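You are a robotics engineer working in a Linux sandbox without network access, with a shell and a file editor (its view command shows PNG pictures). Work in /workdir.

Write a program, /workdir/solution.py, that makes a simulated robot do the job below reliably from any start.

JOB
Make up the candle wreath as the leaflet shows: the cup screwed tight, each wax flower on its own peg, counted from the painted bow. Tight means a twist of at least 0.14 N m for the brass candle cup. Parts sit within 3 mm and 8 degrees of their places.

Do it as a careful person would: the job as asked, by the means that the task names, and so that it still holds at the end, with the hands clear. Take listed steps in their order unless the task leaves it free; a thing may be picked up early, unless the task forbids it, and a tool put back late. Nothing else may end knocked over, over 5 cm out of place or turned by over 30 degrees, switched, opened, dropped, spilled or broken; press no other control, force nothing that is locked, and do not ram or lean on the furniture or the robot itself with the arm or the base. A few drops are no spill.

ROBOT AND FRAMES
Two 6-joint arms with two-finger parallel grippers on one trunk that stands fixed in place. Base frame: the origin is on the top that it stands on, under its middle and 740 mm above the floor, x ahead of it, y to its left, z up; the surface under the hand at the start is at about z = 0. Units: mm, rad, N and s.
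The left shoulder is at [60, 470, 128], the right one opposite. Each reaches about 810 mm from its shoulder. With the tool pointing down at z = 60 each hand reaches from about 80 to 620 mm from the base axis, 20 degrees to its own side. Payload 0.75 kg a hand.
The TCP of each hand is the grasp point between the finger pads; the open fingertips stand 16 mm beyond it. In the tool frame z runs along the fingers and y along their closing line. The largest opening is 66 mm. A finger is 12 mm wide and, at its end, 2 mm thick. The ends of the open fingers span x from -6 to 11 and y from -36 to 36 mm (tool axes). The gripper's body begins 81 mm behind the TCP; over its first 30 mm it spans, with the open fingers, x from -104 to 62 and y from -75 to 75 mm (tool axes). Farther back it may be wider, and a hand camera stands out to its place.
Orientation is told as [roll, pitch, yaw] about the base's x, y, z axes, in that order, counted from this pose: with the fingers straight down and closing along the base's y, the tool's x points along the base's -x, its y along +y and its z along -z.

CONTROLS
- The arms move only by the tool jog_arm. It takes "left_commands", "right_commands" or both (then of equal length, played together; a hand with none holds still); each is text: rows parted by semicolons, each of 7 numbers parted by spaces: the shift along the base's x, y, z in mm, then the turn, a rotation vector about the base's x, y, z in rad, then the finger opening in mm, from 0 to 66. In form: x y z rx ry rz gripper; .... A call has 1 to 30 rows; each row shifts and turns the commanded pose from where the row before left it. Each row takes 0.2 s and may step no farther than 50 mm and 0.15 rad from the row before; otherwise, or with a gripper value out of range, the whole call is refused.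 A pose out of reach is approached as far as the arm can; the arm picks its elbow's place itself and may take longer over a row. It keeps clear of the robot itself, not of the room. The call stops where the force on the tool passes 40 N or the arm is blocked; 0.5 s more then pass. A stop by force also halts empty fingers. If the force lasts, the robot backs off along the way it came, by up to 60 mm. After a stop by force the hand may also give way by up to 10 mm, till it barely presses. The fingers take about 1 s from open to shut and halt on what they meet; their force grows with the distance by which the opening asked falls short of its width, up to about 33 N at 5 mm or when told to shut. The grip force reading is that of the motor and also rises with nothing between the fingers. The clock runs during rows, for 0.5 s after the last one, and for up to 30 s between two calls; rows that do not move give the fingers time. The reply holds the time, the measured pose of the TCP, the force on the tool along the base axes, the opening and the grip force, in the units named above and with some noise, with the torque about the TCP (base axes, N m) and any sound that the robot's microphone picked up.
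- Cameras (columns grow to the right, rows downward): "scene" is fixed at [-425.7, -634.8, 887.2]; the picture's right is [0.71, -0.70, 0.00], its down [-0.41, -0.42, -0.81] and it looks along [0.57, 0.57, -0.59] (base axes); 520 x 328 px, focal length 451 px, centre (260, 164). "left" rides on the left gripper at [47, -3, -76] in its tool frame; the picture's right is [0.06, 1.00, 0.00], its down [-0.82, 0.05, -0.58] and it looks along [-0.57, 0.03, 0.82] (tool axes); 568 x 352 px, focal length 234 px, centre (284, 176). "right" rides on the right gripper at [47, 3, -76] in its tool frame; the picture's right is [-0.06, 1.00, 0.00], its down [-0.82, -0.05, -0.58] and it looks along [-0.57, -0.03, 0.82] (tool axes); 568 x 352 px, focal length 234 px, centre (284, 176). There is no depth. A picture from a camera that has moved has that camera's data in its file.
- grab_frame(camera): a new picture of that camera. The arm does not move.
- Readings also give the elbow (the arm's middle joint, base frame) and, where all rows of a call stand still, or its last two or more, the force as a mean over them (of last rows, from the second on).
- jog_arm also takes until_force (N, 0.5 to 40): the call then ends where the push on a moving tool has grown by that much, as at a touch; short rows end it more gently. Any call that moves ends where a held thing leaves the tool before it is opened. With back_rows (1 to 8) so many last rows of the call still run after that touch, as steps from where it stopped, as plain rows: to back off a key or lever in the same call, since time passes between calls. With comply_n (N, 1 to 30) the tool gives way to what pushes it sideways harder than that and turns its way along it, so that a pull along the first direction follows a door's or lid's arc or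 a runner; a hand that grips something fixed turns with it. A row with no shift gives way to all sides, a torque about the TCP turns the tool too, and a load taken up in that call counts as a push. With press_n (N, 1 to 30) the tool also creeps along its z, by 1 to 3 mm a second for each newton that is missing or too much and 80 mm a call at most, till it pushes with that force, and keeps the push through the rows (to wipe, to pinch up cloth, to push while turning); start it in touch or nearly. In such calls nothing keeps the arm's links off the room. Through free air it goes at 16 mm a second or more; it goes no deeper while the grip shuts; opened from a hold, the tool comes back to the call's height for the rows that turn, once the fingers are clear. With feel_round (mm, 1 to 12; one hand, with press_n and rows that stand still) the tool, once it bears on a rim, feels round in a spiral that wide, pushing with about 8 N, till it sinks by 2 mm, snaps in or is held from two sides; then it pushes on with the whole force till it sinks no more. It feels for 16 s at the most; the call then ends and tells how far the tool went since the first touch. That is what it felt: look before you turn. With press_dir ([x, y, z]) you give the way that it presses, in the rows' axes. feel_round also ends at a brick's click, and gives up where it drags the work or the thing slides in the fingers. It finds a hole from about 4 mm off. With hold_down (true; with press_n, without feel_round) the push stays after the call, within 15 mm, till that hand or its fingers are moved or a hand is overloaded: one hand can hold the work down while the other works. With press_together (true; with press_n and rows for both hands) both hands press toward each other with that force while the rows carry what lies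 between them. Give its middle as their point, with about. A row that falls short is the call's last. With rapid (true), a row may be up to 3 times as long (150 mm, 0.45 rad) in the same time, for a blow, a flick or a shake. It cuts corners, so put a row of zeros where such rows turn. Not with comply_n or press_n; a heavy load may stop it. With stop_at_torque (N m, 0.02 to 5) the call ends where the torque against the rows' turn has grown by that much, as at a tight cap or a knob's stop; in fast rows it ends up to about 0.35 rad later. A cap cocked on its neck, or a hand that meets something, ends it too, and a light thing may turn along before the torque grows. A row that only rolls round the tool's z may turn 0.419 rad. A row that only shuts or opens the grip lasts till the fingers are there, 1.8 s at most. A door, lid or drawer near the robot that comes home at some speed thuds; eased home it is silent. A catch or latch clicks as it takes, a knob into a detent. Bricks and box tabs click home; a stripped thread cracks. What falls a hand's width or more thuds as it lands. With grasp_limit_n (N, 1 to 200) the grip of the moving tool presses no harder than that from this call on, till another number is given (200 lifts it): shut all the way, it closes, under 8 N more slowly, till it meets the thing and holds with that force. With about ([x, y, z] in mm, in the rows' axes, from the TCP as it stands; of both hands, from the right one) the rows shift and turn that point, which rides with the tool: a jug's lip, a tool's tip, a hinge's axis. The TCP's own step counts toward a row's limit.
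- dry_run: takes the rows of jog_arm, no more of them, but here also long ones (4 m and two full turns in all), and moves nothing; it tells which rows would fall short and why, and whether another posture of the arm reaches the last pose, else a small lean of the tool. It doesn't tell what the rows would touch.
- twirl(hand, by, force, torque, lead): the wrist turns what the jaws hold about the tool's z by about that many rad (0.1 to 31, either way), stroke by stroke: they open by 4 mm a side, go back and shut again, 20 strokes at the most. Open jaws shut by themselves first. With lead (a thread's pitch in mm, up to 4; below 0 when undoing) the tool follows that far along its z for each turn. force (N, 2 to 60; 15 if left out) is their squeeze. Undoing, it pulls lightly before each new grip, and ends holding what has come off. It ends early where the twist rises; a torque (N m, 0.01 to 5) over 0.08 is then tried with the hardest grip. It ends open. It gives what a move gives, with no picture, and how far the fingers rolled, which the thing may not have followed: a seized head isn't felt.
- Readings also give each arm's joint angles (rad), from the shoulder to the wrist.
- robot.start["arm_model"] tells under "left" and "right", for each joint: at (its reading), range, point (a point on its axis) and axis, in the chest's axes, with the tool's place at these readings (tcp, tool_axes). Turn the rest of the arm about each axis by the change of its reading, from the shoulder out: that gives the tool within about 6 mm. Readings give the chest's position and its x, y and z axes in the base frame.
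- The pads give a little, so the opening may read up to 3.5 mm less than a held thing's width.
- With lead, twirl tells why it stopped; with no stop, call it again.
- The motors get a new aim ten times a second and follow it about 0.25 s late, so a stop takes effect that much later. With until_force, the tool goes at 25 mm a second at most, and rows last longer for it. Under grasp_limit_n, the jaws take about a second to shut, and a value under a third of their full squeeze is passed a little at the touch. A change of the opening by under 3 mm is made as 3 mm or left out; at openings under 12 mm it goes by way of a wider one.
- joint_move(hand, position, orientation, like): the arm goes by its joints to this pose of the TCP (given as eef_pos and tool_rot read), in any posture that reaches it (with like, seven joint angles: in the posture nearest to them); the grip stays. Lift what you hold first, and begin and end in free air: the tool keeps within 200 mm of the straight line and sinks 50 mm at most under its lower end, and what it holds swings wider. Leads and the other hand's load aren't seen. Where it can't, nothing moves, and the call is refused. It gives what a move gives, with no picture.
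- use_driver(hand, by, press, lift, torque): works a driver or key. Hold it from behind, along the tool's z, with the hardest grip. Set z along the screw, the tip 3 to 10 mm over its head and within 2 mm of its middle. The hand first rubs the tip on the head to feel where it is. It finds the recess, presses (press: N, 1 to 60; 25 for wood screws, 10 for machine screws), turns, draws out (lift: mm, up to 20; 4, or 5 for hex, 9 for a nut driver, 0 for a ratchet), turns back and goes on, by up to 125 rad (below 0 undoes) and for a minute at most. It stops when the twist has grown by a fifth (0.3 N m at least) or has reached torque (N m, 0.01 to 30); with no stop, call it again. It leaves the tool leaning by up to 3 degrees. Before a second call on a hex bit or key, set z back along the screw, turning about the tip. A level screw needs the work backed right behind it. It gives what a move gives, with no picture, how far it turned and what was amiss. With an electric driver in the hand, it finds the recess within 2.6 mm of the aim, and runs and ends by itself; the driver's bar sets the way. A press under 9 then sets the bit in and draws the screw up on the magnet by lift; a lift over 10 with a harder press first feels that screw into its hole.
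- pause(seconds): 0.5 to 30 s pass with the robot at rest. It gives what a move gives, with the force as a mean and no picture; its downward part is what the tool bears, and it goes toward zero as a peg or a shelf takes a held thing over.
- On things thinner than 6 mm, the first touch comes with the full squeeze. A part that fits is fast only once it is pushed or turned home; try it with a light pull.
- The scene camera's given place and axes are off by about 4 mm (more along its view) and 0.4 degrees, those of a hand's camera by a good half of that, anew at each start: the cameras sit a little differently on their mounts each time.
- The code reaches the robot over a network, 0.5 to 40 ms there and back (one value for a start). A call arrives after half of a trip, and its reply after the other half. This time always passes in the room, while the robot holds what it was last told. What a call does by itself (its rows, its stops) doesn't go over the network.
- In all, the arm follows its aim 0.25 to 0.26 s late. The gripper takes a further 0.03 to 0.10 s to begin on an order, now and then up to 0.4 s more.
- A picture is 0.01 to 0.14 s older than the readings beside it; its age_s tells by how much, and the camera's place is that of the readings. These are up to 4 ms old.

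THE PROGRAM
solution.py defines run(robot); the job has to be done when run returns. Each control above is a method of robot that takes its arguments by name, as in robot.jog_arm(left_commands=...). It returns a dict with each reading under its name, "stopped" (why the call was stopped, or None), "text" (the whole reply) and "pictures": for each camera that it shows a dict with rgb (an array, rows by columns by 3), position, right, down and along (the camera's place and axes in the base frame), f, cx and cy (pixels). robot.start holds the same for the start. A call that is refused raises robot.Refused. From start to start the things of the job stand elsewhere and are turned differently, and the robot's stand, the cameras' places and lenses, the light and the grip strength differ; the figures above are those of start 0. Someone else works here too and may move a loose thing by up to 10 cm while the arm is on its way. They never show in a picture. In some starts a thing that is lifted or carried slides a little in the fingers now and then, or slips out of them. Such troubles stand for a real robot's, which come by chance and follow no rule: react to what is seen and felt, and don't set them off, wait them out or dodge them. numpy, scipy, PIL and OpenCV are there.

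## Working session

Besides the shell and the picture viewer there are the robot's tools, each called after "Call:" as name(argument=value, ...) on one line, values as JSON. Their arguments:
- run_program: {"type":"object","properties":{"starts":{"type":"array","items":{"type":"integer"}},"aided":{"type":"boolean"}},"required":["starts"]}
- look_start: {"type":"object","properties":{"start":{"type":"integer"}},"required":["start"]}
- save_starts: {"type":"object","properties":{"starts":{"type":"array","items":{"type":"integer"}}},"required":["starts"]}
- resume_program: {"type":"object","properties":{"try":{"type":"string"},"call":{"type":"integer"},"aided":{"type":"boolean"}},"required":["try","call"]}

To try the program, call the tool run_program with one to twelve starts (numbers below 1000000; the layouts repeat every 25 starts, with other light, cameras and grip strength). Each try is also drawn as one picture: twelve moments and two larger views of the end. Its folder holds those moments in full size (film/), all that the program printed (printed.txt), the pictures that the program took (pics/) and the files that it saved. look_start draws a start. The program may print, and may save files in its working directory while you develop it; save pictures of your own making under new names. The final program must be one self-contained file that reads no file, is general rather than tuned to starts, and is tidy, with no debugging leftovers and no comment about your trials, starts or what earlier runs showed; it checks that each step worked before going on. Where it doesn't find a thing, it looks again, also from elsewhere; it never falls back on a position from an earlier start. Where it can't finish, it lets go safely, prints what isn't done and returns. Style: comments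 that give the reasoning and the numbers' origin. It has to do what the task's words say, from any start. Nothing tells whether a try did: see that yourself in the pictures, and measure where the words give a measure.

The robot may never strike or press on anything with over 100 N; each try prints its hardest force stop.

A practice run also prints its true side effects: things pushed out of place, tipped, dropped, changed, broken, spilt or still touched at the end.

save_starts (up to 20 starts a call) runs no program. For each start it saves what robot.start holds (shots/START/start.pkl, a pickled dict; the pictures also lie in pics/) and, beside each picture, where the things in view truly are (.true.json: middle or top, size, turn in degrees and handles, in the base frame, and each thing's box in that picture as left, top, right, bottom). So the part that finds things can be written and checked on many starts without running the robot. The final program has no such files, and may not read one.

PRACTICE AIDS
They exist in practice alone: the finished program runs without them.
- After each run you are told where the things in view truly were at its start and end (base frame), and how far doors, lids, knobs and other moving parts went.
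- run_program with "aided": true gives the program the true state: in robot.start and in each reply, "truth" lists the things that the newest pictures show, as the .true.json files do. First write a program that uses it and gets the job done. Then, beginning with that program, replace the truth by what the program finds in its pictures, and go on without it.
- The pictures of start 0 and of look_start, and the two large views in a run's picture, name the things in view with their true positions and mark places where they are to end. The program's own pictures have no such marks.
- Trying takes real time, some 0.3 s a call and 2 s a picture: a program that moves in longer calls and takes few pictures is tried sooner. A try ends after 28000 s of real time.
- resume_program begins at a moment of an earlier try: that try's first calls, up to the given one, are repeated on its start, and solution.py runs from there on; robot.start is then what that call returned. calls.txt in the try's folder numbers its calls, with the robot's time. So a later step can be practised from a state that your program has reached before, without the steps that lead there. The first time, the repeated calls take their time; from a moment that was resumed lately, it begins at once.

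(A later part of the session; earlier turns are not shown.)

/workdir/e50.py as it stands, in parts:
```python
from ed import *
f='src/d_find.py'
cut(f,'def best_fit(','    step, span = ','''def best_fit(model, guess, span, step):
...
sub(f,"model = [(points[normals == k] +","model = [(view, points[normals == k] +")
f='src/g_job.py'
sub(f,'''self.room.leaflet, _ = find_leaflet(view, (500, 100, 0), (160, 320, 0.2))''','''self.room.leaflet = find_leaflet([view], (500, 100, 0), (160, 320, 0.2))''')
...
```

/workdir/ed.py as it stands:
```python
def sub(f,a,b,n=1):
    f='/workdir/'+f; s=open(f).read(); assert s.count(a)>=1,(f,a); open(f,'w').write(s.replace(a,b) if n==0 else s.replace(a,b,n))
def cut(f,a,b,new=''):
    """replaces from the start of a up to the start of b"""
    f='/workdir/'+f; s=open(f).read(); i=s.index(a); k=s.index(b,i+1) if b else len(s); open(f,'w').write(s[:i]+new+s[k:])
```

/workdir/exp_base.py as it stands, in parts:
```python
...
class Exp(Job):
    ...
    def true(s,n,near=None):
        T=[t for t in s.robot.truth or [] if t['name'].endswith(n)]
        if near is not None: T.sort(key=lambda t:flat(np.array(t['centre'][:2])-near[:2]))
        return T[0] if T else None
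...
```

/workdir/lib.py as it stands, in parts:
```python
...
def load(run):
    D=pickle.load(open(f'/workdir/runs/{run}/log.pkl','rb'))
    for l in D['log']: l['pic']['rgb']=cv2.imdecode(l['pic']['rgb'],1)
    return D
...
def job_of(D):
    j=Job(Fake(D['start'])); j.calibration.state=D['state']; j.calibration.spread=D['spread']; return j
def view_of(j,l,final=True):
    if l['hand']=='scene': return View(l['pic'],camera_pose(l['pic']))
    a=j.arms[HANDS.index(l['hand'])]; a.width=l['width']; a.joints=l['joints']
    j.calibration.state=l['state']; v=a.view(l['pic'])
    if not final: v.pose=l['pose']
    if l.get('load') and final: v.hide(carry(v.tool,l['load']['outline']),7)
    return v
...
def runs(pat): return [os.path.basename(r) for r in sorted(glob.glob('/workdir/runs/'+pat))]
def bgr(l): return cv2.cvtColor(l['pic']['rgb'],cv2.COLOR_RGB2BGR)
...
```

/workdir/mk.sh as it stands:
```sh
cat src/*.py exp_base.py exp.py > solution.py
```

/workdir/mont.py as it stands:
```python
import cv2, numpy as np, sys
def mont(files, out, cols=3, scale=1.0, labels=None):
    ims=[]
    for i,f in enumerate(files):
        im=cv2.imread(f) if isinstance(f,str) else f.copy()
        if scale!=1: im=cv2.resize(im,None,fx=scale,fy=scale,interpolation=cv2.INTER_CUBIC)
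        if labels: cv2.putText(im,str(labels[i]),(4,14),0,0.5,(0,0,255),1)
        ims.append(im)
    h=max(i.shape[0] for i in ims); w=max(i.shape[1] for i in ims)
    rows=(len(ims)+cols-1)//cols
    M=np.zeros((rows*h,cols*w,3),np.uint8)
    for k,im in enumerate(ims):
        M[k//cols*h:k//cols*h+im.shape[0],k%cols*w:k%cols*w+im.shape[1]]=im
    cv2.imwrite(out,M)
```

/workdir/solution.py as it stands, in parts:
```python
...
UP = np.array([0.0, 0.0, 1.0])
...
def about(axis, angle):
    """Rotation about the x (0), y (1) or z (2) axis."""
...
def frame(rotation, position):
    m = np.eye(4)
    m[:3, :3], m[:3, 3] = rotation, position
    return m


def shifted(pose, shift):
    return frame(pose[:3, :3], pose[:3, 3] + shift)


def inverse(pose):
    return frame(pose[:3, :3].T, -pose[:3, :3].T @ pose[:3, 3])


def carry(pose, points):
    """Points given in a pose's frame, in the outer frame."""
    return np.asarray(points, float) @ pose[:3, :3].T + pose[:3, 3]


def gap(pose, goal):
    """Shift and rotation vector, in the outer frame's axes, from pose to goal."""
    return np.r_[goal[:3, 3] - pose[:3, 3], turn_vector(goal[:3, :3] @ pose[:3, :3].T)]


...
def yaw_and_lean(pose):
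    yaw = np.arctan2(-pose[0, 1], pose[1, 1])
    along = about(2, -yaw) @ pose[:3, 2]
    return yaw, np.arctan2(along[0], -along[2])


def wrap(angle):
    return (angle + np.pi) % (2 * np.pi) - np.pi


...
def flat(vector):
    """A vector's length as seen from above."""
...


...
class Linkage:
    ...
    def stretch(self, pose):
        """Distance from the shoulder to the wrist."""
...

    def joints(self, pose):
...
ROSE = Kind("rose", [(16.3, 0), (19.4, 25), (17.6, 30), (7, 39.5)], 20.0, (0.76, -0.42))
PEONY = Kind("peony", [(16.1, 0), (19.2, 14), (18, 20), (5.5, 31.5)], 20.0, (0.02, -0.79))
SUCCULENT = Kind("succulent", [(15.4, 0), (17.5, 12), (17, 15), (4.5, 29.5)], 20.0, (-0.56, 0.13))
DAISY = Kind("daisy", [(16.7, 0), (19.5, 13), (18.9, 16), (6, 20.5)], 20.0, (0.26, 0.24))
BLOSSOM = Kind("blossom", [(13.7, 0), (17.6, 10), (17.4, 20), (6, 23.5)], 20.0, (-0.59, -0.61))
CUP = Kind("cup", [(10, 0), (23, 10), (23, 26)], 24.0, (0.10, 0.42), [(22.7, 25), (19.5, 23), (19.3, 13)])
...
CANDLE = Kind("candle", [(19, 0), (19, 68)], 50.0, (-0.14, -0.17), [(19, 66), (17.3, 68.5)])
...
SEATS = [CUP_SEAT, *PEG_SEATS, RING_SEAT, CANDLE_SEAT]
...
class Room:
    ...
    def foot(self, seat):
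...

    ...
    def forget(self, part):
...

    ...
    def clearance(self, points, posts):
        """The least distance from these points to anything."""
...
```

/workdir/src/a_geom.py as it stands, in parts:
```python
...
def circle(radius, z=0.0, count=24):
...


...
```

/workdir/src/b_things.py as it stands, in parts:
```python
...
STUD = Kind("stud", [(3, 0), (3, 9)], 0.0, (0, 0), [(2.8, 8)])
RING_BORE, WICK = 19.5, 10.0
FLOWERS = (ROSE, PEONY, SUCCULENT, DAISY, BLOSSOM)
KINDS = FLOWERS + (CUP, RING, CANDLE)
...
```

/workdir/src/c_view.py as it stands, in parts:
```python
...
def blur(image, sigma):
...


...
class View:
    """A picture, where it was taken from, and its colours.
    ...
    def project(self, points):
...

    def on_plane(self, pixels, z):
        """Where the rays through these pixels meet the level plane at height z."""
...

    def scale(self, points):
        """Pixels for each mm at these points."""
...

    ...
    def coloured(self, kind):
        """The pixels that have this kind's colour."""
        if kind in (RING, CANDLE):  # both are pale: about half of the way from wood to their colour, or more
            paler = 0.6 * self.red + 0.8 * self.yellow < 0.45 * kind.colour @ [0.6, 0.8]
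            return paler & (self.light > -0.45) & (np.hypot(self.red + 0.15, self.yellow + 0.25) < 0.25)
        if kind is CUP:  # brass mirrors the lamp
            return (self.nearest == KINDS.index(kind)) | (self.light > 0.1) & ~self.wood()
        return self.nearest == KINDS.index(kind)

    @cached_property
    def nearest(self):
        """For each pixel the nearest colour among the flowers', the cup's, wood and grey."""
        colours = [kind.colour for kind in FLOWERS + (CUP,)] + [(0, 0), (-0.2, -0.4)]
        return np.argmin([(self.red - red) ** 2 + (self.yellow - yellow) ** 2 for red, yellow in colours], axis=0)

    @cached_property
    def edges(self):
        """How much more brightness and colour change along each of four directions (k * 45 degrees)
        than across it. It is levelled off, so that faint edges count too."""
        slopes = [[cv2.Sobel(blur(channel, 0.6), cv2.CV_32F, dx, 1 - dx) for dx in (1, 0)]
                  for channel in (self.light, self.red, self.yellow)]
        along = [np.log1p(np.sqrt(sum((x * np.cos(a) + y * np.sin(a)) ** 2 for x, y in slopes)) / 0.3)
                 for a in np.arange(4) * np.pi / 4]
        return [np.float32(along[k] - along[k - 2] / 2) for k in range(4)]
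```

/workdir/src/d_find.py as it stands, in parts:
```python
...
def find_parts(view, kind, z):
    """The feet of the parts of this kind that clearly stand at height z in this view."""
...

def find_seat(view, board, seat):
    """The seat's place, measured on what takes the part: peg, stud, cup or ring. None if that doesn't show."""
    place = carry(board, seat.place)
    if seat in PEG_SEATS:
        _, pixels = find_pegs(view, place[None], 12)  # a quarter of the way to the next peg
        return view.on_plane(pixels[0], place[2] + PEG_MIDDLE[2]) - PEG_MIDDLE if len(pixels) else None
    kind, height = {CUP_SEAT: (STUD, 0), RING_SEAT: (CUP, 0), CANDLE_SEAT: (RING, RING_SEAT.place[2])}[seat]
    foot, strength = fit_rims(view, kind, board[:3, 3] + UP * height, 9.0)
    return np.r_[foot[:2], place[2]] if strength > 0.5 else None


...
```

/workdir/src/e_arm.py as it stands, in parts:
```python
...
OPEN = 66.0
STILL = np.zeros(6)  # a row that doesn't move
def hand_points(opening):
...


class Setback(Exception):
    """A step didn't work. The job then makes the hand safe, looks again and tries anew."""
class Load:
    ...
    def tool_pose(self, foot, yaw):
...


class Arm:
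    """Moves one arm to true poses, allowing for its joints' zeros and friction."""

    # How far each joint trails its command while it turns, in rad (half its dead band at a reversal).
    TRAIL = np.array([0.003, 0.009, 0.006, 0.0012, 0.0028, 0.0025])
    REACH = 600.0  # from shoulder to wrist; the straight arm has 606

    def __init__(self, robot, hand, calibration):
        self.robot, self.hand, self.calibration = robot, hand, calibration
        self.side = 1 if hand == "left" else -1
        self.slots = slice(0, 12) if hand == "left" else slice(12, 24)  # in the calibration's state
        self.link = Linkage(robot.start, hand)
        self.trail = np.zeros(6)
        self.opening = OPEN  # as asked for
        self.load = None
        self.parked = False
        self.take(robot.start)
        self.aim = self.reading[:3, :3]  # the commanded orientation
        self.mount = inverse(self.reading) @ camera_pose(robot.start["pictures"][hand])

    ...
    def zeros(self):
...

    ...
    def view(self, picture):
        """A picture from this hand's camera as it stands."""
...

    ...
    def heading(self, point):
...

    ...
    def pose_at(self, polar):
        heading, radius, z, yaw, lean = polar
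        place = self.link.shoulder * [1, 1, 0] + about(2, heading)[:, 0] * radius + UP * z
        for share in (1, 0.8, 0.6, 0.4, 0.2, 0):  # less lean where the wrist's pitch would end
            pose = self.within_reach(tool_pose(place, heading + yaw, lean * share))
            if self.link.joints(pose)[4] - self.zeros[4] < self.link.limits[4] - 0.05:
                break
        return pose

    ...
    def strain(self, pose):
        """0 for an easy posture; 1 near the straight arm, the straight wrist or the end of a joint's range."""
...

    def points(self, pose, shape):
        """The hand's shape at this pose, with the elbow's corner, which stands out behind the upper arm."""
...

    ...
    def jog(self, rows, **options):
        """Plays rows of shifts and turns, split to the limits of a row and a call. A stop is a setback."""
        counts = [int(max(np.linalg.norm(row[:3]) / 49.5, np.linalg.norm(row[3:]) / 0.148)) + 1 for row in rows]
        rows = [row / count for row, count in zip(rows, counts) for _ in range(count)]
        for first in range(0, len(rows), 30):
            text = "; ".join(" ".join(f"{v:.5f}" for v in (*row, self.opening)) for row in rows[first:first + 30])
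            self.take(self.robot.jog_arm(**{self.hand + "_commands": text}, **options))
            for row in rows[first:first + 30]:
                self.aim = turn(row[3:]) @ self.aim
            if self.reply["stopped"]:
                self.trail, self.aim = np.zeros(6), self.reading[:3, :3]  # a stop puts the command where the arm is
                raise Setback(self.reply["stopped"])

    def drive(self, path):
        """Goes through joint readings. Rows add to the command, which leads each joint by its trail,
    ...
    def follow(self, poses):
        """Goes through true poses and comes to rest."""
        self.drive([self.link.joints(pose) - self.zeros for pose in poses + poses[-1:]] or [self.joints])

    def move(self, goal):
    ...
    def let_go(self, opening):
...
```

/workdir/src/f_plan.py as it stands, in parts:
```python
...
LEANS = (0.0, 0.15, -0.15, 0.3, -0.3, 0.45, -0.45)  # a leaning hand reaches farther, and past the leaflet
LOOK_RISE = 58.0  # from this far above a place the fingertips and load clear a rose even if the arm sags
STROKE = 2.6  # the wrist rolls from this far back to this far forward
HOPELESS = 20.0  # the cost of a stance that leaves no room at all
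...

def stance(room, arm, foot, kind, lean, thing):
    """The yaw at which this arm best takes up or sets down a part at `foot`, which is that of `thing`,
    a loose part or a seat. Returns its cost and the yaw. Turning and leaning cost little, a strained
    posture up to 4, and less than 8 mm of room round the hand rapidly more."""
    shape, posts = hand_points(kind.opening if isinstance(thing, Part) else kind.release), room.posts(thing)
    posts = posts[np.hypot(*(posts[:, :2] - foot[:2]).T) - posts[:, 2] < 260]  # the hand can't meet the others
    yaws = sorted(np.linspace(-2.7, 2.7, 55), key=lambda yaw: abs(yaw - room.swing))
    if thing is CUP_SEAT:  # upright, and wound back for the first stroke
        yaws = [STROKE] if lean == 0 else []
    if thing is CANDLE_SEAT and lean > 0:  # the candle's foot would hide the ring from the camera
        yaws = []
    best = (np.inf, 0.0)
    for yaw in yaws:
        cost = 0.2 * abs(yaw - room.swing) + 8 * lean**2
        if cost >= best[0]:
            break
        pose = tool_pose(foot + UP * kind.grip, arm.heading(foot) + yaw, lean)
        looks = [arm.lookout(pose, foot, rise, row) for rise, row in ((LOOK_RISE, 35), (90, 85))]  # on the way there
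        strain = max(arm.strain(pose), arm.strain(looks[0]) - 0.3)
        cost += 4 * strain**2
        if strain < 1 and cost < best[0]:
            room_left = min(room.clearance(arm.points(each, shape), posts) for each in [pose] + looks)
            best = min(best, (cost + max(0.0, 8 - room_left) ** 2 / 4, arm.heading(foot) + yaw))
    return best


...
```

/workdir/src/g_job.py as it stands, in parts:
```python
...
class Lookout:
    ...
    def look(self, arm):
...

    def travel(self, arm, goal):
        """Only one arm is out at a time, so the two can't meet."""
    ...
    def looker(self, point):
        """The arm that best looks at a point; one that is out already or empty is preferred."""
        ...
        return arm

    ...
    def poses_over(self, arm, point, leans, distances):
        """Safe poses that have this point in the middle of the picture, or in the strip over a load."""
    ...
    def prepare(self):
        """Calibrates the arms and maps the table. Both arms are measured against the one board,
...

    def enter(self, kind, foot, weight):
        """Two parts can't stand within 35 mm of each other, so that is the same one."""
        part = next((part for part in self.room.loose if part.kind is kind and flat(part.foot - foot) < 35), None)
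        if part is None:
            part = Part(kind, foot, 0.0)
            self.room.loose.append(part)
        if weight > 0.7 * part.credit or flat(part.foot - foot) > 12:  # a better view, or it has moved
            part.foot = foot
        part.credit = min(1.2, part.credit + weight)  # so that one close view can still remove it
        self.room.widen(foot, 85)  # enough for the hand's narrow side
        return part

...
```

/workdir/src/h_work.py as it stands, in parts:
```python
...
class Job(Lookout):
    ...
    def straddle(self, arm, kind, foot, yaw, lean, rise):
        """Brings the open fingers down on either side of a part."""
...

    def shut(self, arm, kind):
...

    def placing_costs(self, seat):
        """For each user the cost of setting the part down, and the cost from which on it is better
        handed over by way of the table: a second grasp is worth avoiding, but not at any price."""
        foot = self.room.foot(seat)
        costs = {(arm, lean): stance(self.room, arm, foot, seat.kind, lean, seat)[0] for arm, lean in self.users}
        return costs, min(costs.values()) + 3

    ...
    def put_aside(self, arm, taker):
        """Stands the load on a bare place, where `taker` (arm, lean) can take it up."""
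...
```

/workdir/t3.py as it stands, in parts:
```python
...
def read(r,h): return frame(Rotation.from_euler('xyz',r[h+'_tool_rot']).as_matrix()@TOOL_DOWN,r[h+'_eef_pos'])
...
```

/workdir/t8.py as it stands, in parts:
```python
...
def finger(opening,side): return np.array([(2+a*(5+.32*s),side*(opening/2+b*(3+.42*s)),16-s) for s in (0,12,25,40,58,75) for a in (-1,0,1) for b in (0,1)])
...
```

View /workdir/v/a.png

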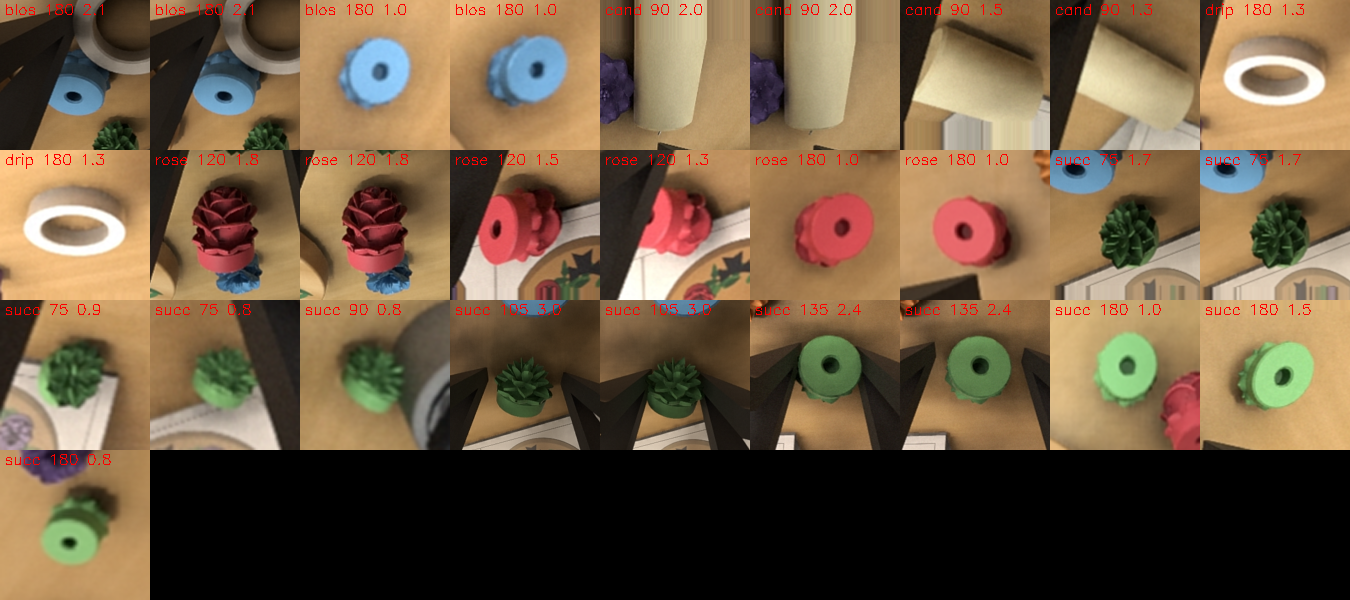

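```bash
cd /workdir; cp -r src old/src_040; cat ed.py; cat > e1.py <<'E'
from ed import *
f='src/e_arm.py'
sub(f,'''        self.opening = OPEN  # as asked for
''','''        self.spare = 0.05  # rad that paths keep from the end of the wrist's pitch
        self.opening = OPEN  # as asked for
''')
sub(f,'''            if self.link.joints(pose)[4] - self.zeros[4] < self.link.limits[4] - 0.05:
''','''            straight = max(0.0, self.link.stretch(pose) - 580) / 200  # there the command's lead adds 0.1 rad
            if self.link.joints(pose)[4] - self.zeros[4] < self.link.limits[4] - self.spare - straight:
''')
sub(f,'''                self.trail, self.aim = np.zeros(6), self.reading[:3, :3]  # a stop puts the command where the arm is
                raise Setback(self.reply["stopped"])
''','''                self.halt(self.reply["stopped"])

    def halt(self, reason):
        """A call that ends early leaves the command where the arm is."""
        self.trail, self.aim = np.zeros(6), self.reading[:3, :3]
        raise Setback(reason)
''')
sub(f,'''        """Goes through true poses and comes to rest."""
        self.drive([self.link.joints(pose) - self.zeros for pose in poses + poses[-1:]] or [self.joints])
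''','''        """Goes through true poses and comes to rest. A row that is out of reach ends a call without a stop;
        that shows by a miss beyond what sag and friction explain, and the next path then keeps more to spare."""
        self.drive([self.link.joints(pose) - self.zeros for pose in poses + poses[-1:]] or [self.joints])
        miss = gap(self.pose, poses[-1]) if poses else STILL
        if np.linalg.norm(miss[:3]) > 30 or np.linalg.norm(miss[3:]) > 0.2:
            self.spare = 0.3
            self.halt(f"the {self.hand} hand didn't get where it was sent")
        self.spare = 0.05
''')
sub(f,'''class Arm:
''','''class TippedLoad(Load):
    """A fallen part in the fingers, with its outline in the tool's frame.
    It is only put aside, at the lean that turns it toward upright."""

    def __init__(self, seat, lean, outline):
        self.seat, self.kind, self.planned, self.lean = seat, seat.kind, lean, lean
        self.outline, self.tries = outline, 0
        middle, up = outline.mean(0), tool_pose([0, 0, 0], 0, lean)[2, :3]
        self.foot = middle + up * ((outline - middle) @ up).min()


class Arm:
''')
f='src/f_plan.py'
sub(f,'''def stance(room''','''def cramp(room, arm, poses, shape, posts):
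    """The cost of having less than 8 mm of room round the hand."""
    return max(0.0, 8 - min(room.clearance(arm.points(pose, shape), posts) for pose in poses)) ** 2 / 4


def stance(room''')
sub(f,'''            room_left = min(room.clearance(arm.points(each, shape), posts) for each in [pose] + looks)
            best = min(best, (cost + max(0.0, 8 - room_left) ** 2 / 4, arm.heading(foot) + yaw))
    return best
''','''            best = min(best, (cost + cramp(room, arm, [pose] + looks, shape, posts), arm.heading(foot) + yaw))
    return best


def turning_grasps(room, arm, part, middle, axis):
    """The ways to take a fallen part across its axis, so that a change of lean turns it toward upright.
    Each is (cost, arm, pose, lean for setting it down). Where the hand has no room to lean, the part is
    hardly turned, but gets to a bare place for the next go."""
    shape, posts = hand_points(OPEN), room.posts(part)
    for yaw, lean in itertools.product(np.linspace(-2.7, 2.7, 55), TURNING_LEANS[::4]):
        pose = tool_pose(middle, arm.heading(middle) + yaw, lean)
        pose = shifted(pose, -9 * pose[:3, 2])  # the middle lies 7 mm from the fingertips
        pose = shifted(pose, UP * max(0.0, 3 - carry(pose, shape)[:, 2].min()))
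        ahead, across, up = axis @ about(2, arm.heading(middle) + yaw)
        if abs(across) < 0.2 and arm.strain(pose) < 1:  # the pads square up what is left of that
            tilts = np.abs(wrap(np.arctan2(ahead, up) + lean - TURNING_LEANS))
            cost = 8 * tilts.min() + 5 * abs(across) + 0.2 * abs(yaw - room.swing) + 4 * arm.strain(pose) ** 2
            yield cost + cramp(room, arm, [pose], shape, posts), arm, pose, TURNING_LEANS[tilts.argmin()]
''')
sub(f,'''LOOK_RISE =''','''TURNING_LEANS = np.linspace(-0.6, 0.87, 21)  # at both ends the gripper's body stays 20 mm over the table
LOOK_RISE =''')
f='src/h_work.py'
sub(f,'''    def placing_costs(self, seat):''','''    def turn_over(self, part, seat, pose):
        """Takes up a part that lies in this pose, leaning one way, to put it aside leaning the other way.
        That turns it by up to 84 degrees, so one that is upside down takes two goes."""
        kind = part.kind
        middle = carry(pose, UP * kind.height / 2)
        grasps = [grasp for arm in self.arms for grasp in turning_grasps(self.room, arm, part, middle, pose[:3, 2])]
        cost, arm, grasp, lean = min(grasps, key=lambda grasp: grasp[0], default=(np.inf, None, None, None))
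        if cost > HOPELESS + 8 * np.pi:
            raise Setback(f"there is no room round the fallen {kind.name}")
        arm.opening = OPEN
        self.travel(arm, shifted(grasp, UP * 50))
        self.straddle(arm, kind, grasp[:3, 3] - UP * kind.grip, *yaw_and_lean(grasp), 50)
        self.shut(arm, kind)
        arm.load = TippedLoad(seat, lean, carry(inverse(arm.pose) @ pose, kind.outline))
        self.room.forget(part)

    def placing_costs(self, seat):''')
f='src/g_job.py'
sub(f,'''    def enter(self, kind, foot, weight):''','''    def look_round(self, point):
        """Views of a point from four sides, as far as the arm gets round it."""
        arm, views = self.looker(point), []
        poses = list(self.poses_over(arm, point, (0, -0.3), (220,)))
        for k in sorted({round(share * (len(poses) - 1)) for share in (0.05, 0.35, 0.65, 0.95) if poses}):
            self.travel(arm, poses[k])
            views.append(self.look(arm))
        return views

    def enter(self, kind, foot, weight):''')
E
python3 e1.py; cat > exp.py <<'E'
def experiment(x):
    x.prepare(); room=x.room; x.extra=[]; out=[]
    n=int(abs(x.robot.start['left_eef_pos'][0])*10)
    def exam(part,axis):
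        i=len(x.log); x.tag='exam'; x.look_round(part.foot+UP*15); x.tag=''
        t=x.true(part.kind.name,part.foot)
        x.extra.append(dict(kind=part.kind.name,views=list(range(i,len(x.log))),foot=part.foot.copy(),axis=axis,truth=t)); return t
    for kind in (CANDLE,CUP,DAISY,ROSE,SUCCULENT,PEONY,BLOSSOM):
        seat=[s for s in SEATS if s.kind is kind][0]
        part=min([p for p in room.loose if p.kind is kind],key=lambda p:flat(p.foot-[300,0,0])); axis=UP; s=kind.name[:3]
        try:
            for go in range(3):
                t=exam(part,axis); s+=f" {t and int(t['tilt'])}"
                if go==2 or t is None: break
                c=np.array(t['centre']); c[2]-=5*(kind is CANDLE and t['tilt']<10)
                toward=np.arctan2(axis[1],axis[0]); tilt=np.radians(t['tilt'])
                axis=np.r_[np.sin(tilt)*np.cos(toward),np.sin(tilt)*np.sin(toward),np.cos(tilt)]
                R=about(2,toward)@about(1,tilt)@about(0,np.pi)   # pretend it is the other way up
                x.turn_over(part,seat,frame(R,c-R[:,2]*kind.height/2))
                a=[a for a in x.arms if a.load][0]; local=a.pose[:3,:3].T@axis; s+=f"({yaw_and_lean(a.pose)[1]:.1f}>{a.load.lean:.1f})"
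                x.put_aside(a,(a,a.load.planned)); axis=a.pose[:3,:3]@local; part=room.loose[-1]
        except Setback as e:
            s+=' X '+str(e)[:50]
            for a in x.arms:
                if a.load: a.let_go(66)
        out.append(s)
    print('; '.join(out))
E
sh mk.sh; python3 -c "import ast;ast.parse(open('solution.py').read())"
```

```text
def sub(f,a,b,n=1):
    f='/workdir/'+f; s=open(f).read(); assert s.count(a)>=1,(f,a); open(f,'w').write(s.replace(a,b) if n==0 else s.replace(a,b,n))
def cut(f,a,b,new=''):
    """replaces from the start of a up to the start of b"""
    f='/workdir/'+f; s=open(f).read(); i=s.index(a); k=s.index(b,i+1) if b else len(s); open(f,'w').write(s[:i]+new+s[k:])
```

Call:
run_program(starts=[203,210], aided=true)

```text
start 203: the program ran to its end; ended at 1139 s after 652 calls; force stops 0; side effects: none; picture: runs/042_start203/film.png
truly, at the start (base frame, mm): wreath board middle [406.0, 179.0, 15.0], turned -82.0 degrees; wreath rose middle [463.0, 348.0, 20.0], turned 32.0 degrees; wreath succulent middle [365.0, -196.0, 15.0], turned 57.0 degrees; wreath peony middle [251.0, -120.0, 16.0], turned 38.0 degrees; wreath daisy middle [221.0, 383.0, 10.0], turned -179.0 degrees; wreath succulent middle [362.0, 355.0, 15.0], turned -26.0 degrees; wreath rose middle [414.0, -18.0, 20.0], turned -142.0 degrees; wreath blossom middle [361.0, 516.0, 12.0], turned -54.0 degrees; wreath succulent middle [259.0, -27.0, 15.0], turned -24.0 degrees; wreath peony middle [205.0, 183.0, 16.0], turned 153.0 degrees; pillar candle middle [243.0, -234.0, 39.0], turned 179.0 degrees; china drip ring middle [566.0, 411.0, 6.0], turned -155.0 degrees; brass candle cup middle [124.0, 70.0, 13.0], turned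 24.0 degrees; candle wreath leaflet middle [661.0, 103.0, 133.0], turned -92.0 degrees; tall upright middle [465.0, -437.0, 107.0], turned -90.0 degrees; short upright middle [415.0, -437.0, 65.0], turned -90.0 degrees
truly, at the end (base frame, mm): wreath board middle [406.0, 179.0, 15.0], turned -82.0 degrees; wreath rose middle [463.0, 348.0, 20.0], turned 32.0 degrees; wreath succulent middle [365.0, -196.0, 15.0], turned 57.0 degrees; wreath peony middle [319.0, -123.0, 16.0], turned -143.0 degrees; wreath daisy middle [251.0, 54.0, 10.0], turned -139.0 degrees; wreath succulent middle [362.0, 355.0, 15.0], turned -26.0 degrees; wreath rose middle [174.0, -97.0, 20.0], turned -172.0 degrees; wreath blossom middle [431.0, 449.0, 12.0], turned -52.0 degrees; wreath succulent middle [254.0, 54.0, 35.0], turned -170.0 degrees; wreath peony middle [205.0, 183.0, 16.0], turned 153.0 degrees; pillar candle middle [423.0, -289.0, 19.0], turned 63.0 degrees; china drip ring middle [566.0, 411.0, 6.0], turned -155.0 degrees; brass candle cup middle [115.0, 40.0, 13.0], turned -36.0 degrees; tall upright middle [465.0, -437.0, 107.0], turned -90.0 degrees; header sign middle [290.0, -450.0, 31.0], turned -90.0 degrees; short upright middle [415.0, -437.0, 65.0], turned -90.0 degrees
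can 0(-0.6>0.9) 90(-0.6>0.9) 90; cup 0(-0.6>0.9) 0(-0.6>0.9) 0; dai 0(-0.6>0.9) 84(-0.6>0.9) 180; ros 0(0.9>-0.6) 96(-0.6>0.9) 180; suc 0(0.9>-0.6) 81(-0.6>0.9) 180; peo 0(-0.6>0.9) 76(-0.6>0.9) 180; blo 0 X the fingers didn't close on the blossom

start 210: the program ran to its end; ended at 1134 s after 702 calls; force stops 0; side effects: none; picture: runs/042_start210/film.png
truly, at the start (base frame, mm): wreath board middle [366.0, 72.0, 15.0], turned -97.0 degrees; wreath rose middle [381.0, 253.0, 20.0], turned -167.0 degrees; wreath succulent middle [221.0, -89.0, 15.0], turned 36.0 degrees; wreath peony middle [327.0, -144.0, 16.0], turned 80.0 degrees; wreath daisy middle [290.0, 329.0, 10.0], turned 24.0 degrees; wreath succulent middle [588.0, 273.0, 15.0], turned -23.0 degrees; wreath rose middle [289.0, -210.0, 20.0], turned 116.0 degrees; wreath blossom middle [507.0, 225.0, 12.0], turned -86.0 degrees; wreath succulent middle [432.0, -198.0, 15.0], turned -89.0 degrees; wreath peony middle [381.0, 479.0, 16.0], turned -179.0 degrees; pillar candle middle [459.0, -268.0, 39.0], turned -48.0 degrees; china drip ring middle [433.0, 368.0, 6.0], turned 11.0 degrees; brass candle cup middle [132.0, -9.0, 13.0], turned 126.0 degrees; candle wreath leaflet middle [653.0, -3.0, 133.0], turned -91.0 degrees
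truly, at the end (base frame, mm): wreath board middle [366.0, 72.0, 15.0], turned -97.0 degrees; wreath rose middle [381.0, 253.0, 20.0], turned -167.0 degrees; wreath succulent middle [369.0, -248.0, 15.0], turned -153.0 degrees; wreath peony middle [295.0, -172.0, 16.0], turned 172.0 degrees; wreath daisy middle [196.0, 102.0, 10.0], turned 62.0 degrees; wreath succulent middle [588.0, 273.0, 15.0], turned -23.0 degrees; wreath rose middle [151.0, -97.0, 20.0], turned 163.0 degrees; wreath blossom middle [278.0, 218.0, 12.0], turned 158.0 degrees; wreath succulent middle [432.0, -198.0, 15.0], turned -89.0 degrees; wreath peony middle [381.0, 479.0, 16.0], turned -179.0 degrees; pillar candle middle [447.0, -341.0, 19.0], turned -124.0 degrees; china drip ring middle [433.0, 368.0, 6.0], turned 11.0 degrees; brass candle cup middle [84.0, 61.0, 13.0], turned 139.0 degrees; tall upright middle [465.0, -537.0, 107.0], turned -90.0 degrees; short upright middle [415.0, -537.0, 65.0], turned -90.0 degrees; header sign middle [290.0, -550.0, 31.0], turned -90.0 degrees
can 0(-0.6>0.9) 90(-0.6>0.9) 90; cup 0(0.9>-0.6) 0(-0.6>0.9) 0; dai 0(-0.6>0.9) 76(-0.6>0.9) 180; ros 0(-0.6>0.9) 96(-0.6>0.9) 180; suc 0(-0.6>0.9) 77(-0.6>0.9) 180; peo 0(-0.6>0.9) 76(-0.6>0.9) 180; blo 0(0.9>-0.6) 83(0.9>-0.6) 180
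```

```bash
cd /workdir; cat > t_ex.py <<'E'
from lib import *
I=[];L=[]
for r in sys.argv[1:]:
    D=load(r); j=job_of(D)
    for e in D['extra']:
        t=e['truth']
        if t is None or (t['tilt']<10 and e['kind'] not in('candle','cup','daisy')): continue
        if e['kind']=='cup' and L and L[-1].startswith('cup'): continue
        for i in (e['views']+[None]*4)[:4]:
            if i is None: I.append(np.zeros((120,120,3),np.uint8)); L.append(''); continue
            l=D['log'][i]; v=View(l['pic'],l['pose']); c=np.array(t['centre']); p=v.project(c); s=v.scale(c)
            w=int((110 if e['kind']=='candle' else 70)*s)
            I.append(cv2.resize(cv2.getRectSubPix(bgr(l),(w,w),tuple(map(float,p))),(120,120),interpolation=cv2.INTER_CUBIC)); L.append(f"{e['kind'][:4]} {t['tilt']} {s:.1f}")
mont(I,'v/a.png',12,1,labels=L)
E
python3 t_ex.py 042_start210
```

```text
(no output)
```

View /workdir/v/a.png

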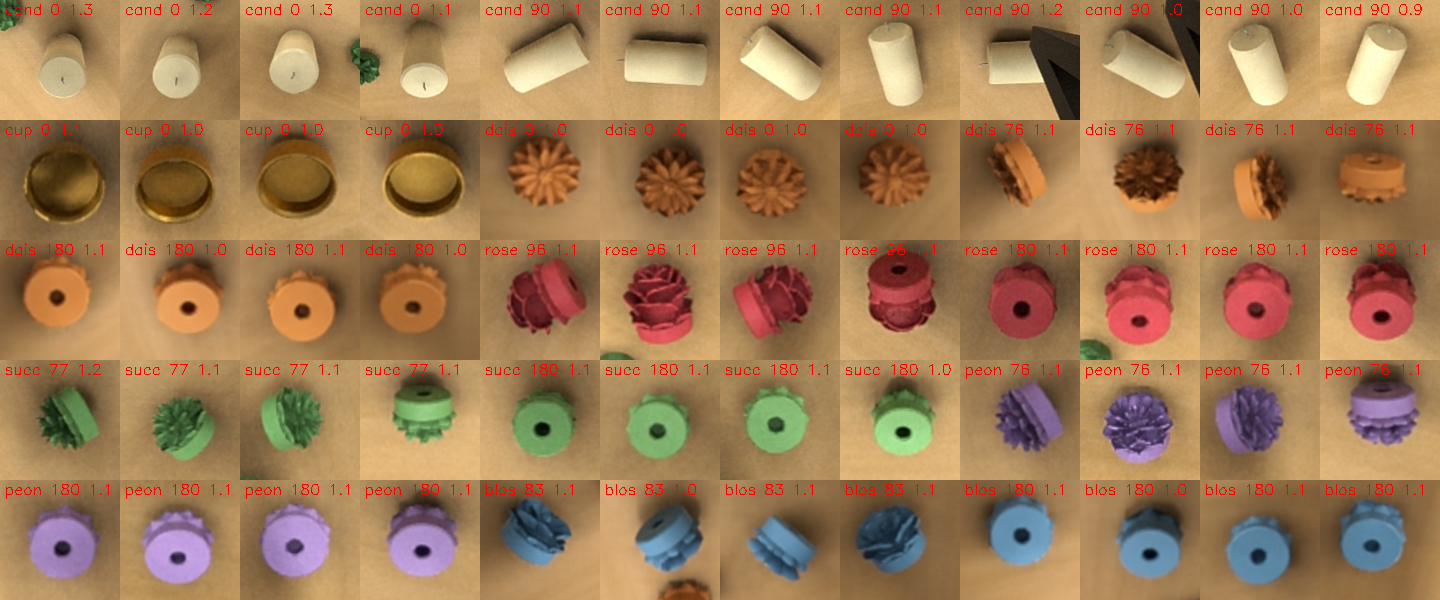

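```bash
cd /workdir; cat > e2.py <<'E'
from ed import *
f='src/d_find.py'
sub(f,'''def find_seat(view''','''def find_blob(view, kind, point):
    """The largest patch of a kind's colour round a point: its mask and the ray through its middle.
    None if it is small, or cut by a finger."""
    reach = 15 + max(kind.radius, kind.height / 2)
    near = view.shape(np.r_[circle(reach, -15), circle(reach, 15)] + point)
    mask = cv2.morphologyEx(np.uint8(view.coloured(kind) & near) * view.free, cv2.MORPH_CLOSE, np.ones((5, 5)))
    _, labels, stats, middles = cv2.connectedComponentsWithStats(mask)
    areas = np.r_[0, stats[1:, cv2.CC_STAT_AREA]]
    blob = labels == areas.argmax()
    if areas.max() < (kind.radius * view.scale(point)) ** 2 or cv2.dilate(1 - view.free, None)[blob].any():
        return None
    ray = view.on_plane(middles[areas.argmax()], 0) - view.pose[:3, 3]
    return blob, ray / np.linalg.norm(ray)


def end_mark(view, kind, pose, blob):
    """How well the mark that tells a part's ends apart is where this pose puts it:
    the candle's thin dark wick, or a flower's smooth base beside its rough petals."""
    if kind is CANDLE:
        wick = view.shape(carry(pose, circle(4, kind.height + WICK / 2)), 2)
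        return view.streaks[wick].max(initial=0)
    if kind is CUP:  # its outline tapers enough
        return 0.0
    base = view.shape(carry(pose, np.r_[kind.outline[:24], kind.outline[:24] + UP * FLOWER_BASE]))
    if carry(inverse(pose), view.pose[:3, 3])[2] > 0:  # seen from above, the petals hide some of it
        base &= ~view.shape(carry(pose, kind.outline[24:]))
    return (2 * view.smooth[base & blob] - 1).sum() / blob.sum()


def find_attitude(views, kind, point):
    """How a part near this point lies, from its outline in views from several sides.
    Returns the pose of its foot and how well that agrees."""
    sights = [(view, *found) for view in views if (found := find_blob(view, kind, point))]
    if len(sights) < 2:
        return None, 0.0
    across = [np.eye(3) - np.outer(ray, ray) for _, _, ray in sights]  # its middle is where the rays cross
    middle = np.linalg.solve(sum(across), sum(each @ view.pose[:3, 3] for each, (view, _, _) in zip(across, sights)))
    best = (-np.inf, None, 0.0)
    for tilt in np.radians([90] if kind is CANDLE else [0, 75, 90, 105, 120, 135, 180]):  # less, and it falls upright
        for toward in np.linspace(0, 2 * np.pi, round(36 * np.sin(tilt)) + 1):
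            axes = about(2, toward) @ about(1, tilt)
            pose = frame(axes, middle - axes[:, 2] * kind.height / 2)
            shapes = [(view.shape(carry(pose, kind.outline)), blob) for view, blob, _ in sights]
            overlap = np.mean([(shape & blob).sum() / (shape | blob).sum() for shape, blob in shapes])
            mark = np.mean([end_mark(view, kind, pose, blob) for view, blob, _ in sights])
            best = max(best, (overlap + mark, pose, overlap), key=lambda fit: fit[0])
    return best[1:]


def find_seat(view''')
f='src/b_things.py'
sub(f,'RING_BORE, WICK = 19.5, 10.0','RING_BORE, WICK, FLOWER_BASE = 19.5, 10.0, 9.0')
f='src/c_view.py'
sub(f,'''    @cached_property
    def edges(self):''','''    @cached_property
    def smooth(self):
        """1 where brightness changes less than it does among petals."""
        return np.float32(blur(np.hypot(*np.gradient(blur(self.light, 0.6))), 1.0) < SMOOTH)

    @cached_property
    def streaks(self):
        """How much darker thin lines are than what lies on both sides of them."""
        return cv2.morphologyEx(self.light, cv2.MORPH_BLACKHAT, np.ones((4, 4)))

    @cached_property
    def edges(self):''')
E
python3 e2.py; cat > t_att.py <<'E'
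import lib
from lib import *
C=[]
for r in runs(sys.argv[1]):
    D=load(r); j=job_of(D)
    for e in D['extra'] or []:
        if e['truth'] is not None: C.append((r,e,[(j,D['log'][i]) for i in e['views']]))
for s in map(float,sys.argv[2:]):
    lib.SMOOTH=s; out=[]
    for r,e,ls in C:
        k=[k for k in KINDS if k.name==e['kind']][0]; t=e['truth']; V=[view_of(j,l) for j,l in ls]
        P,ov=find_attitude(V,k,e['foot']+UP*15)
        if P is None: out.append(f"{k.name[:3]}{t['tilt']}:none"); continue
        a=P[:3,2]; tilt=np.degrees(np.arccos(a[2])); az=np.degrees(wrap(np.arctan2(a[1],a[0])-np.arctan2(e['axis'][1],e['axis'][0])))
        d=carry(P,UP*(k.height+WICK*(k is CANDLE))/2)-t['centre']
        out.append(f"{k.name[:3]}{t['tilt']}:{tilt:.0f}"+(f"/{az:.0f}" if 20<t['tilt']<160 else '')+f" o{ov:.2f} d{flat(d):.0f},{d[2]:.0f}")
    print(s,' | '.join(out))
E
time python3 t_att.py '042*' 0.03 0.045
```

```text
0.03 can0:90 o0.35 d7,24 | can90:90/-1 o0.78 d2,3 | can90:90/-139 o0.31 d9,5 | cup0:180 o0.85 d1,4 | cup0:75 o0.71 d8,4 | cup0:105 o0.70 d8,5 | dai0:0 o0.94 d2,-2 | dai84:75/4 o0.84 d2,-2 | dai180:135 o0.80 d3,-5 | ros0:0 o0.93 d1,-1 | ros96:105/8 o0.85 d4,-0 | ros180:180 o0.88 d3,4 | suc0:0 o0.85 d2,-5 | suc81:0/24 o0.79 d3,-1 | suc180:180 o0.82 d1,4 | peo0:0 o0.90 d2,-4 | peo76:0/163 o0.86 d5,0 | peo180:180 o0.89 d3,4 | blo0:0 o0.91 d2,-0 | can0:90 o0.35 d3,25 | can90:90/-3 o0.74 d4,6 | can90:90/-150 o0.24 d9,9 | cup0:180 o0.83 d3,3 | cup0:90 o0.67 d13,4 | cup0:105 o0.58 d14,6 | dai0:0 o0.94 d6,-0 | dai76:75/1 o0.89 d5,-2 | dai180:180 o0.91 d5,-3 | ros0:0 o0.93 d2,-2 | ros96:0/133 o0.85 d4,-2 | ros180:180 o0.88 d2,3 | suc0:0 o0.85 d2,-5 | suc77:0/176 o0.86 d5,-0 | suc180:180 o0.85 d2,4 | peo0:0 o0.90 d3,-5 | peo76:0/159 o0.87 d6,-0 | peo180:180 o0.88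 d3,4 | blo0:0 o0.91 d7,2 | blo83:75/2 o0.86 d6,2 | blo180:180 o0.91 d6,1
0.045 can0:90 o0.35 d7,24 | can90:90/-1 o0.78 d2,3 | can90:90/-139 o0.31 d9,5 | cup0:180 o0.85 d1,4 | cup0:75 o0.71 d8,4 | cup0:105 o0.70 d8,5 | dai0:0 o0.94 d2,-2 | dai84:90/2 o0.89 d2,-2 | dai180:135 o0.80 d3,-5 | ros0:0 o0.93 d1,-1 | ros96:105/-3 o0.86 d4,-0 | ros180:180 o0.88 d3,4 | suc0:0 o0.85 d2,-5 | suc81:90/4 o0.76 d3,-1 | suc180:180 o0.82 d1,4 | peo0:0 o0.90 d2,-4 | peo76:0/163 o0.86 d5,0 | peo180:180 o0.89 d3,4 | blo0:0 o0.91 d2,-0 | can0:90 o0.35 d3,25 | can90:90/-3 o0.74 d4,6 | can90:90/-150 o0.24 d9,9 | cup0:180 o0.83 d3,3 | cup0:90 o0.67 d13,4 | cup0:105 o0.58 d14,6 | dai0:0 o0.94 d6,-0 | dai76:75/1 o0.89 d5,-2 | dai180:180 o0.91 d5,-3 | ros0:0 o0.93 d2,-2 | ros96:105/-1 o0.85 d4,-2 | ros180:180 o0.88 d2,3 | suc0:0 o0.85 d2,-5 | suc77:0/176 o0.86 d5,-0 | suc180:180 o0.85 d2,4 | peo0:0 o0.90 d3,-5 | peo76:0/159 o0.87 d6,-0 | peo180:180 o0.88 d3,4 | blo0:0 o0.91 d7,2 | blo83:75/2 o0.86 d6,2 | blo180:180 o0.91 d6,1
real	0m22.565s
user	0m22.325s
sys	0m0.528s
```

```bash
cd /workdir; cat > t_v.py <<'E'
from lib import *
I=[];L=[]
for r in runs('042*'):
    D=load(r); j=job_of(D)
    for e in D['extra']:
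        t=e['truth']; k=[k for k in KINDS if k.name==e['kind']][0]
        if not (k is CANDLE and t['tilt']>10 or k in(PEONY,SUCCULENT) and 20<t['tilt']<160 or k in (PEONY,CUP) and t['tilt']==0 and r.endswith('3') and not (L and L[-1].startswith('cup'))): continue
        for i in (e['views']*2)[:4]:
            l=D['log'][i]; v=view_of(j,l); c=np.array(t['centre']); p=tuple(map(float,v.project(c))); s=v.scale(c); w=int((110 if k is CANDLE else 60)*s)
            g=blur(np.hypot(*np.gradient(v.light)),0.7); f=find_blob(v,k,e['foot']+UP*15)
            m=np.uint8(np.clip(g/0.15,0,1)*255)[...,None].repeat(3,2)
            if k.rims: m=np.uint8(np.dstack([v.coloured(k)*255,np.clip(-(0.6*v.red+0.8*v.yellow)/0.2,0,1)*255,(f[0] if f else 0*v.free)*255]))
            for im in (bgr(l),m): I.append(cv2.resize(cv2.getRectSubPix(im,(w,w),p),(88,88),interpolation=cv2.INTER_CUBIC)); L.append(k.name[:3])
mont(I,'v/a.png',16,1)
E
python3 t_v.py
```

```text
(no output)
```

View /workdir/v/a.png

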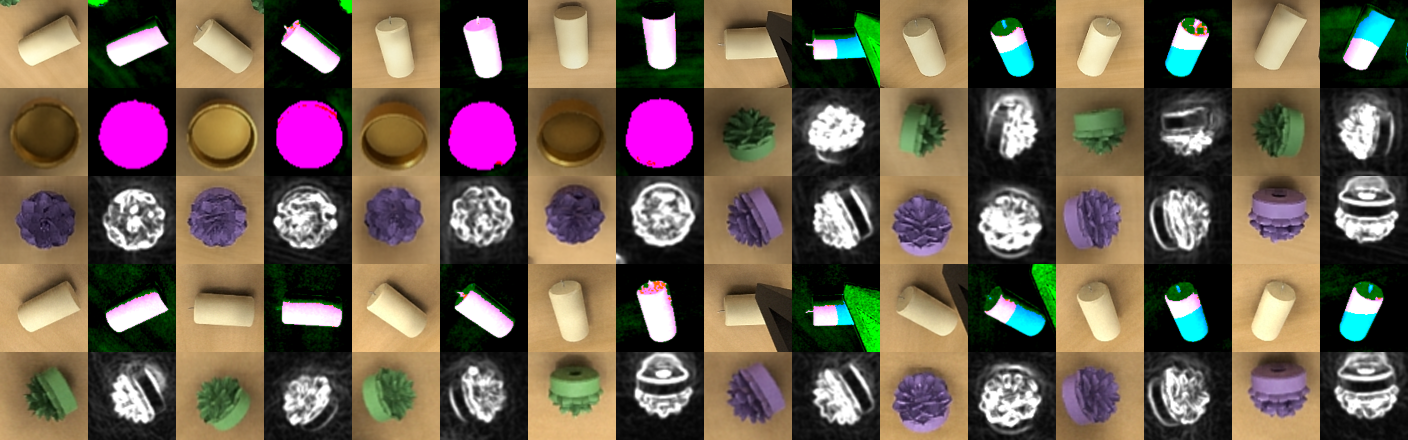

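```bash
cd /workdir; python3 - <<'E'
from ed import *
f='src/d_find.py'
sub(f,"return (2 * view.smooth[base & blob] - 1).sum() / blob.sum()","return 3 * (view.smooth[base & blob] - BIAS).sum() / blob.sum()")
cut(f,"    reach = 15 + max(kind.radius","    if areas.max() <",'''    mask = cv2.morphologyEx(np.uint8(view.coloured(kind)) * view.free, cv2.MORPH_CLOSE, np.ones((5, 5)))
    _, labels, _, middles = cv2.connectedComponentsWithStats(mask)
    areas = np.bincount(np.r_[0, labels[view.shape(circle(25) + point) & (labels > 0)]])
    blob = labels == areas.argmax()
''')
sub(f,"    if areas.max() < (kind.radius * view.scale(point)) ** 2 or cv2","    if not 1 < blob.sum() / (kind.radius * view.scale(point)) ** 2 < 12 or cv2")
sub('src/c_view.py',"blur(np.hypot(*np.gradient(blur(self.light, 0.6))), 1.0) < SMOOTH","blur(np.hypot(*np.gradient(self.light)), 0.7) < SMOOTH")
E
cat > t_att.py <<'E'
import lib
from lib import *
C=[]
for r in runs(sys.argv[1]):
    D=load(r); j=job_of(D)
    for e in D['extra'] or []:
        if e['truth'] is not None: C.append((r,e,[(j,D['log'][i]) for i in e['views']]))
for s in sys.argv[2:]:
    if s!='strict': lib.SMOOTH,lib.BIAS=map(float,s.split(','))
    out=[]; n=0
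    for r,e,ls in C:
        k=[k for k in KINDS if k.name==e['kind']][0]; t=e['truth']; V=[view_of(j,l) for j,l in ls]; c=np.array(t['centre'])
        if s=='strict':
            if t['tilt']>10 or k.rims: out.append(f"{k.name[:3]}{t['tilt']}:"+''.join('Y' if any(flat(f-c)<25 for f in find_parts(v,k,0.0)) else '-' for v in V))
            continue
        if k.rims and t['tilt']<10: continue
        P,ov=find_attitude(V,k,np.r_[c[:2]+5,15]); n+=1
        if P is None: out.append(f"{k.name[:3]}{t['tilt']}:none"); continue
        a=P[:3,2]; tilt=np.degrees(np.arccos(a[2])); az=np.degrees(wrap(np.arctan2(a[1],a[0])-np.arctan2(e['axis'][1],e['axis'][0]))) if e.get('axis') is not None else 0
        d=carry(P,UP*(k.height+WICK*(k is CANDLE))/2)-t['centre']
        if abs(tilt-t['tilt'])>20 or 20<t['tilt']<160 and abs(az)>12 or ov<0.65 or flat(d)>7 or abs(d[2])>6:
            out.append(f"{r[-3:]} {k.name[:3]}{t['tilt']}:{tilt:.0f}"+(f"/{az:.0f}" if 20<t['tilt']<160 else '')+f" o{ov:.2f} d{flat(d):.0f},{d[2]:.0f}")
    print(s,n,' | '.join(out))
E
time python3 t_att.py '042*' strict 0.03,0.2 0.04,0.25 0.05,0.3 0.04,0.15
```

```text
strict 0 can0:YYYY | can90:---- | can90:---- | cup0:YYYY | cup0:YYYY | cup0:YYYY | dai84:YYYY | dai180:YYYY | ros96:YYYY | ros180:YYYY | suc81:YYYY | suc180:YYY- | peo76:YYYY | peo180:YYYY | can0:-YYY | can90:---- | can90:---- | cup0:YYYY | cup0:YYYY | cup0:YYYY | dai76:YYYY | dai180:YYYY | ros96:YYYY | ros180:YYYY | suc77:YYYY | suc180:YYYY | peo76:YYYY | peo180:YYYY | blo83:YYYY | blo180:YYYY
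0.03,0.2 32 210 can90:90/-160 o0.72 d18,3
0.04,0.25 32 210 can90:90/-160 o0.72 d18,3 | 210 blo0:135 o0.91 d7,2
0.05,0.3 32 203 blo0:180 o0.91 d2,-0 | 210 can90:90/-160 o0.72 d18,3 | 210 blo0:180 o0.91 d7,2
0.04,0.15 32 203 blo0:180 o0.91 d2,-0 | 210 can90:90/-160 o0.72 d18,3 | 210 blo0:180 o0.91 d7,2
real	0m42.818s
user	0m42.183s
sys	0m1.039s
```

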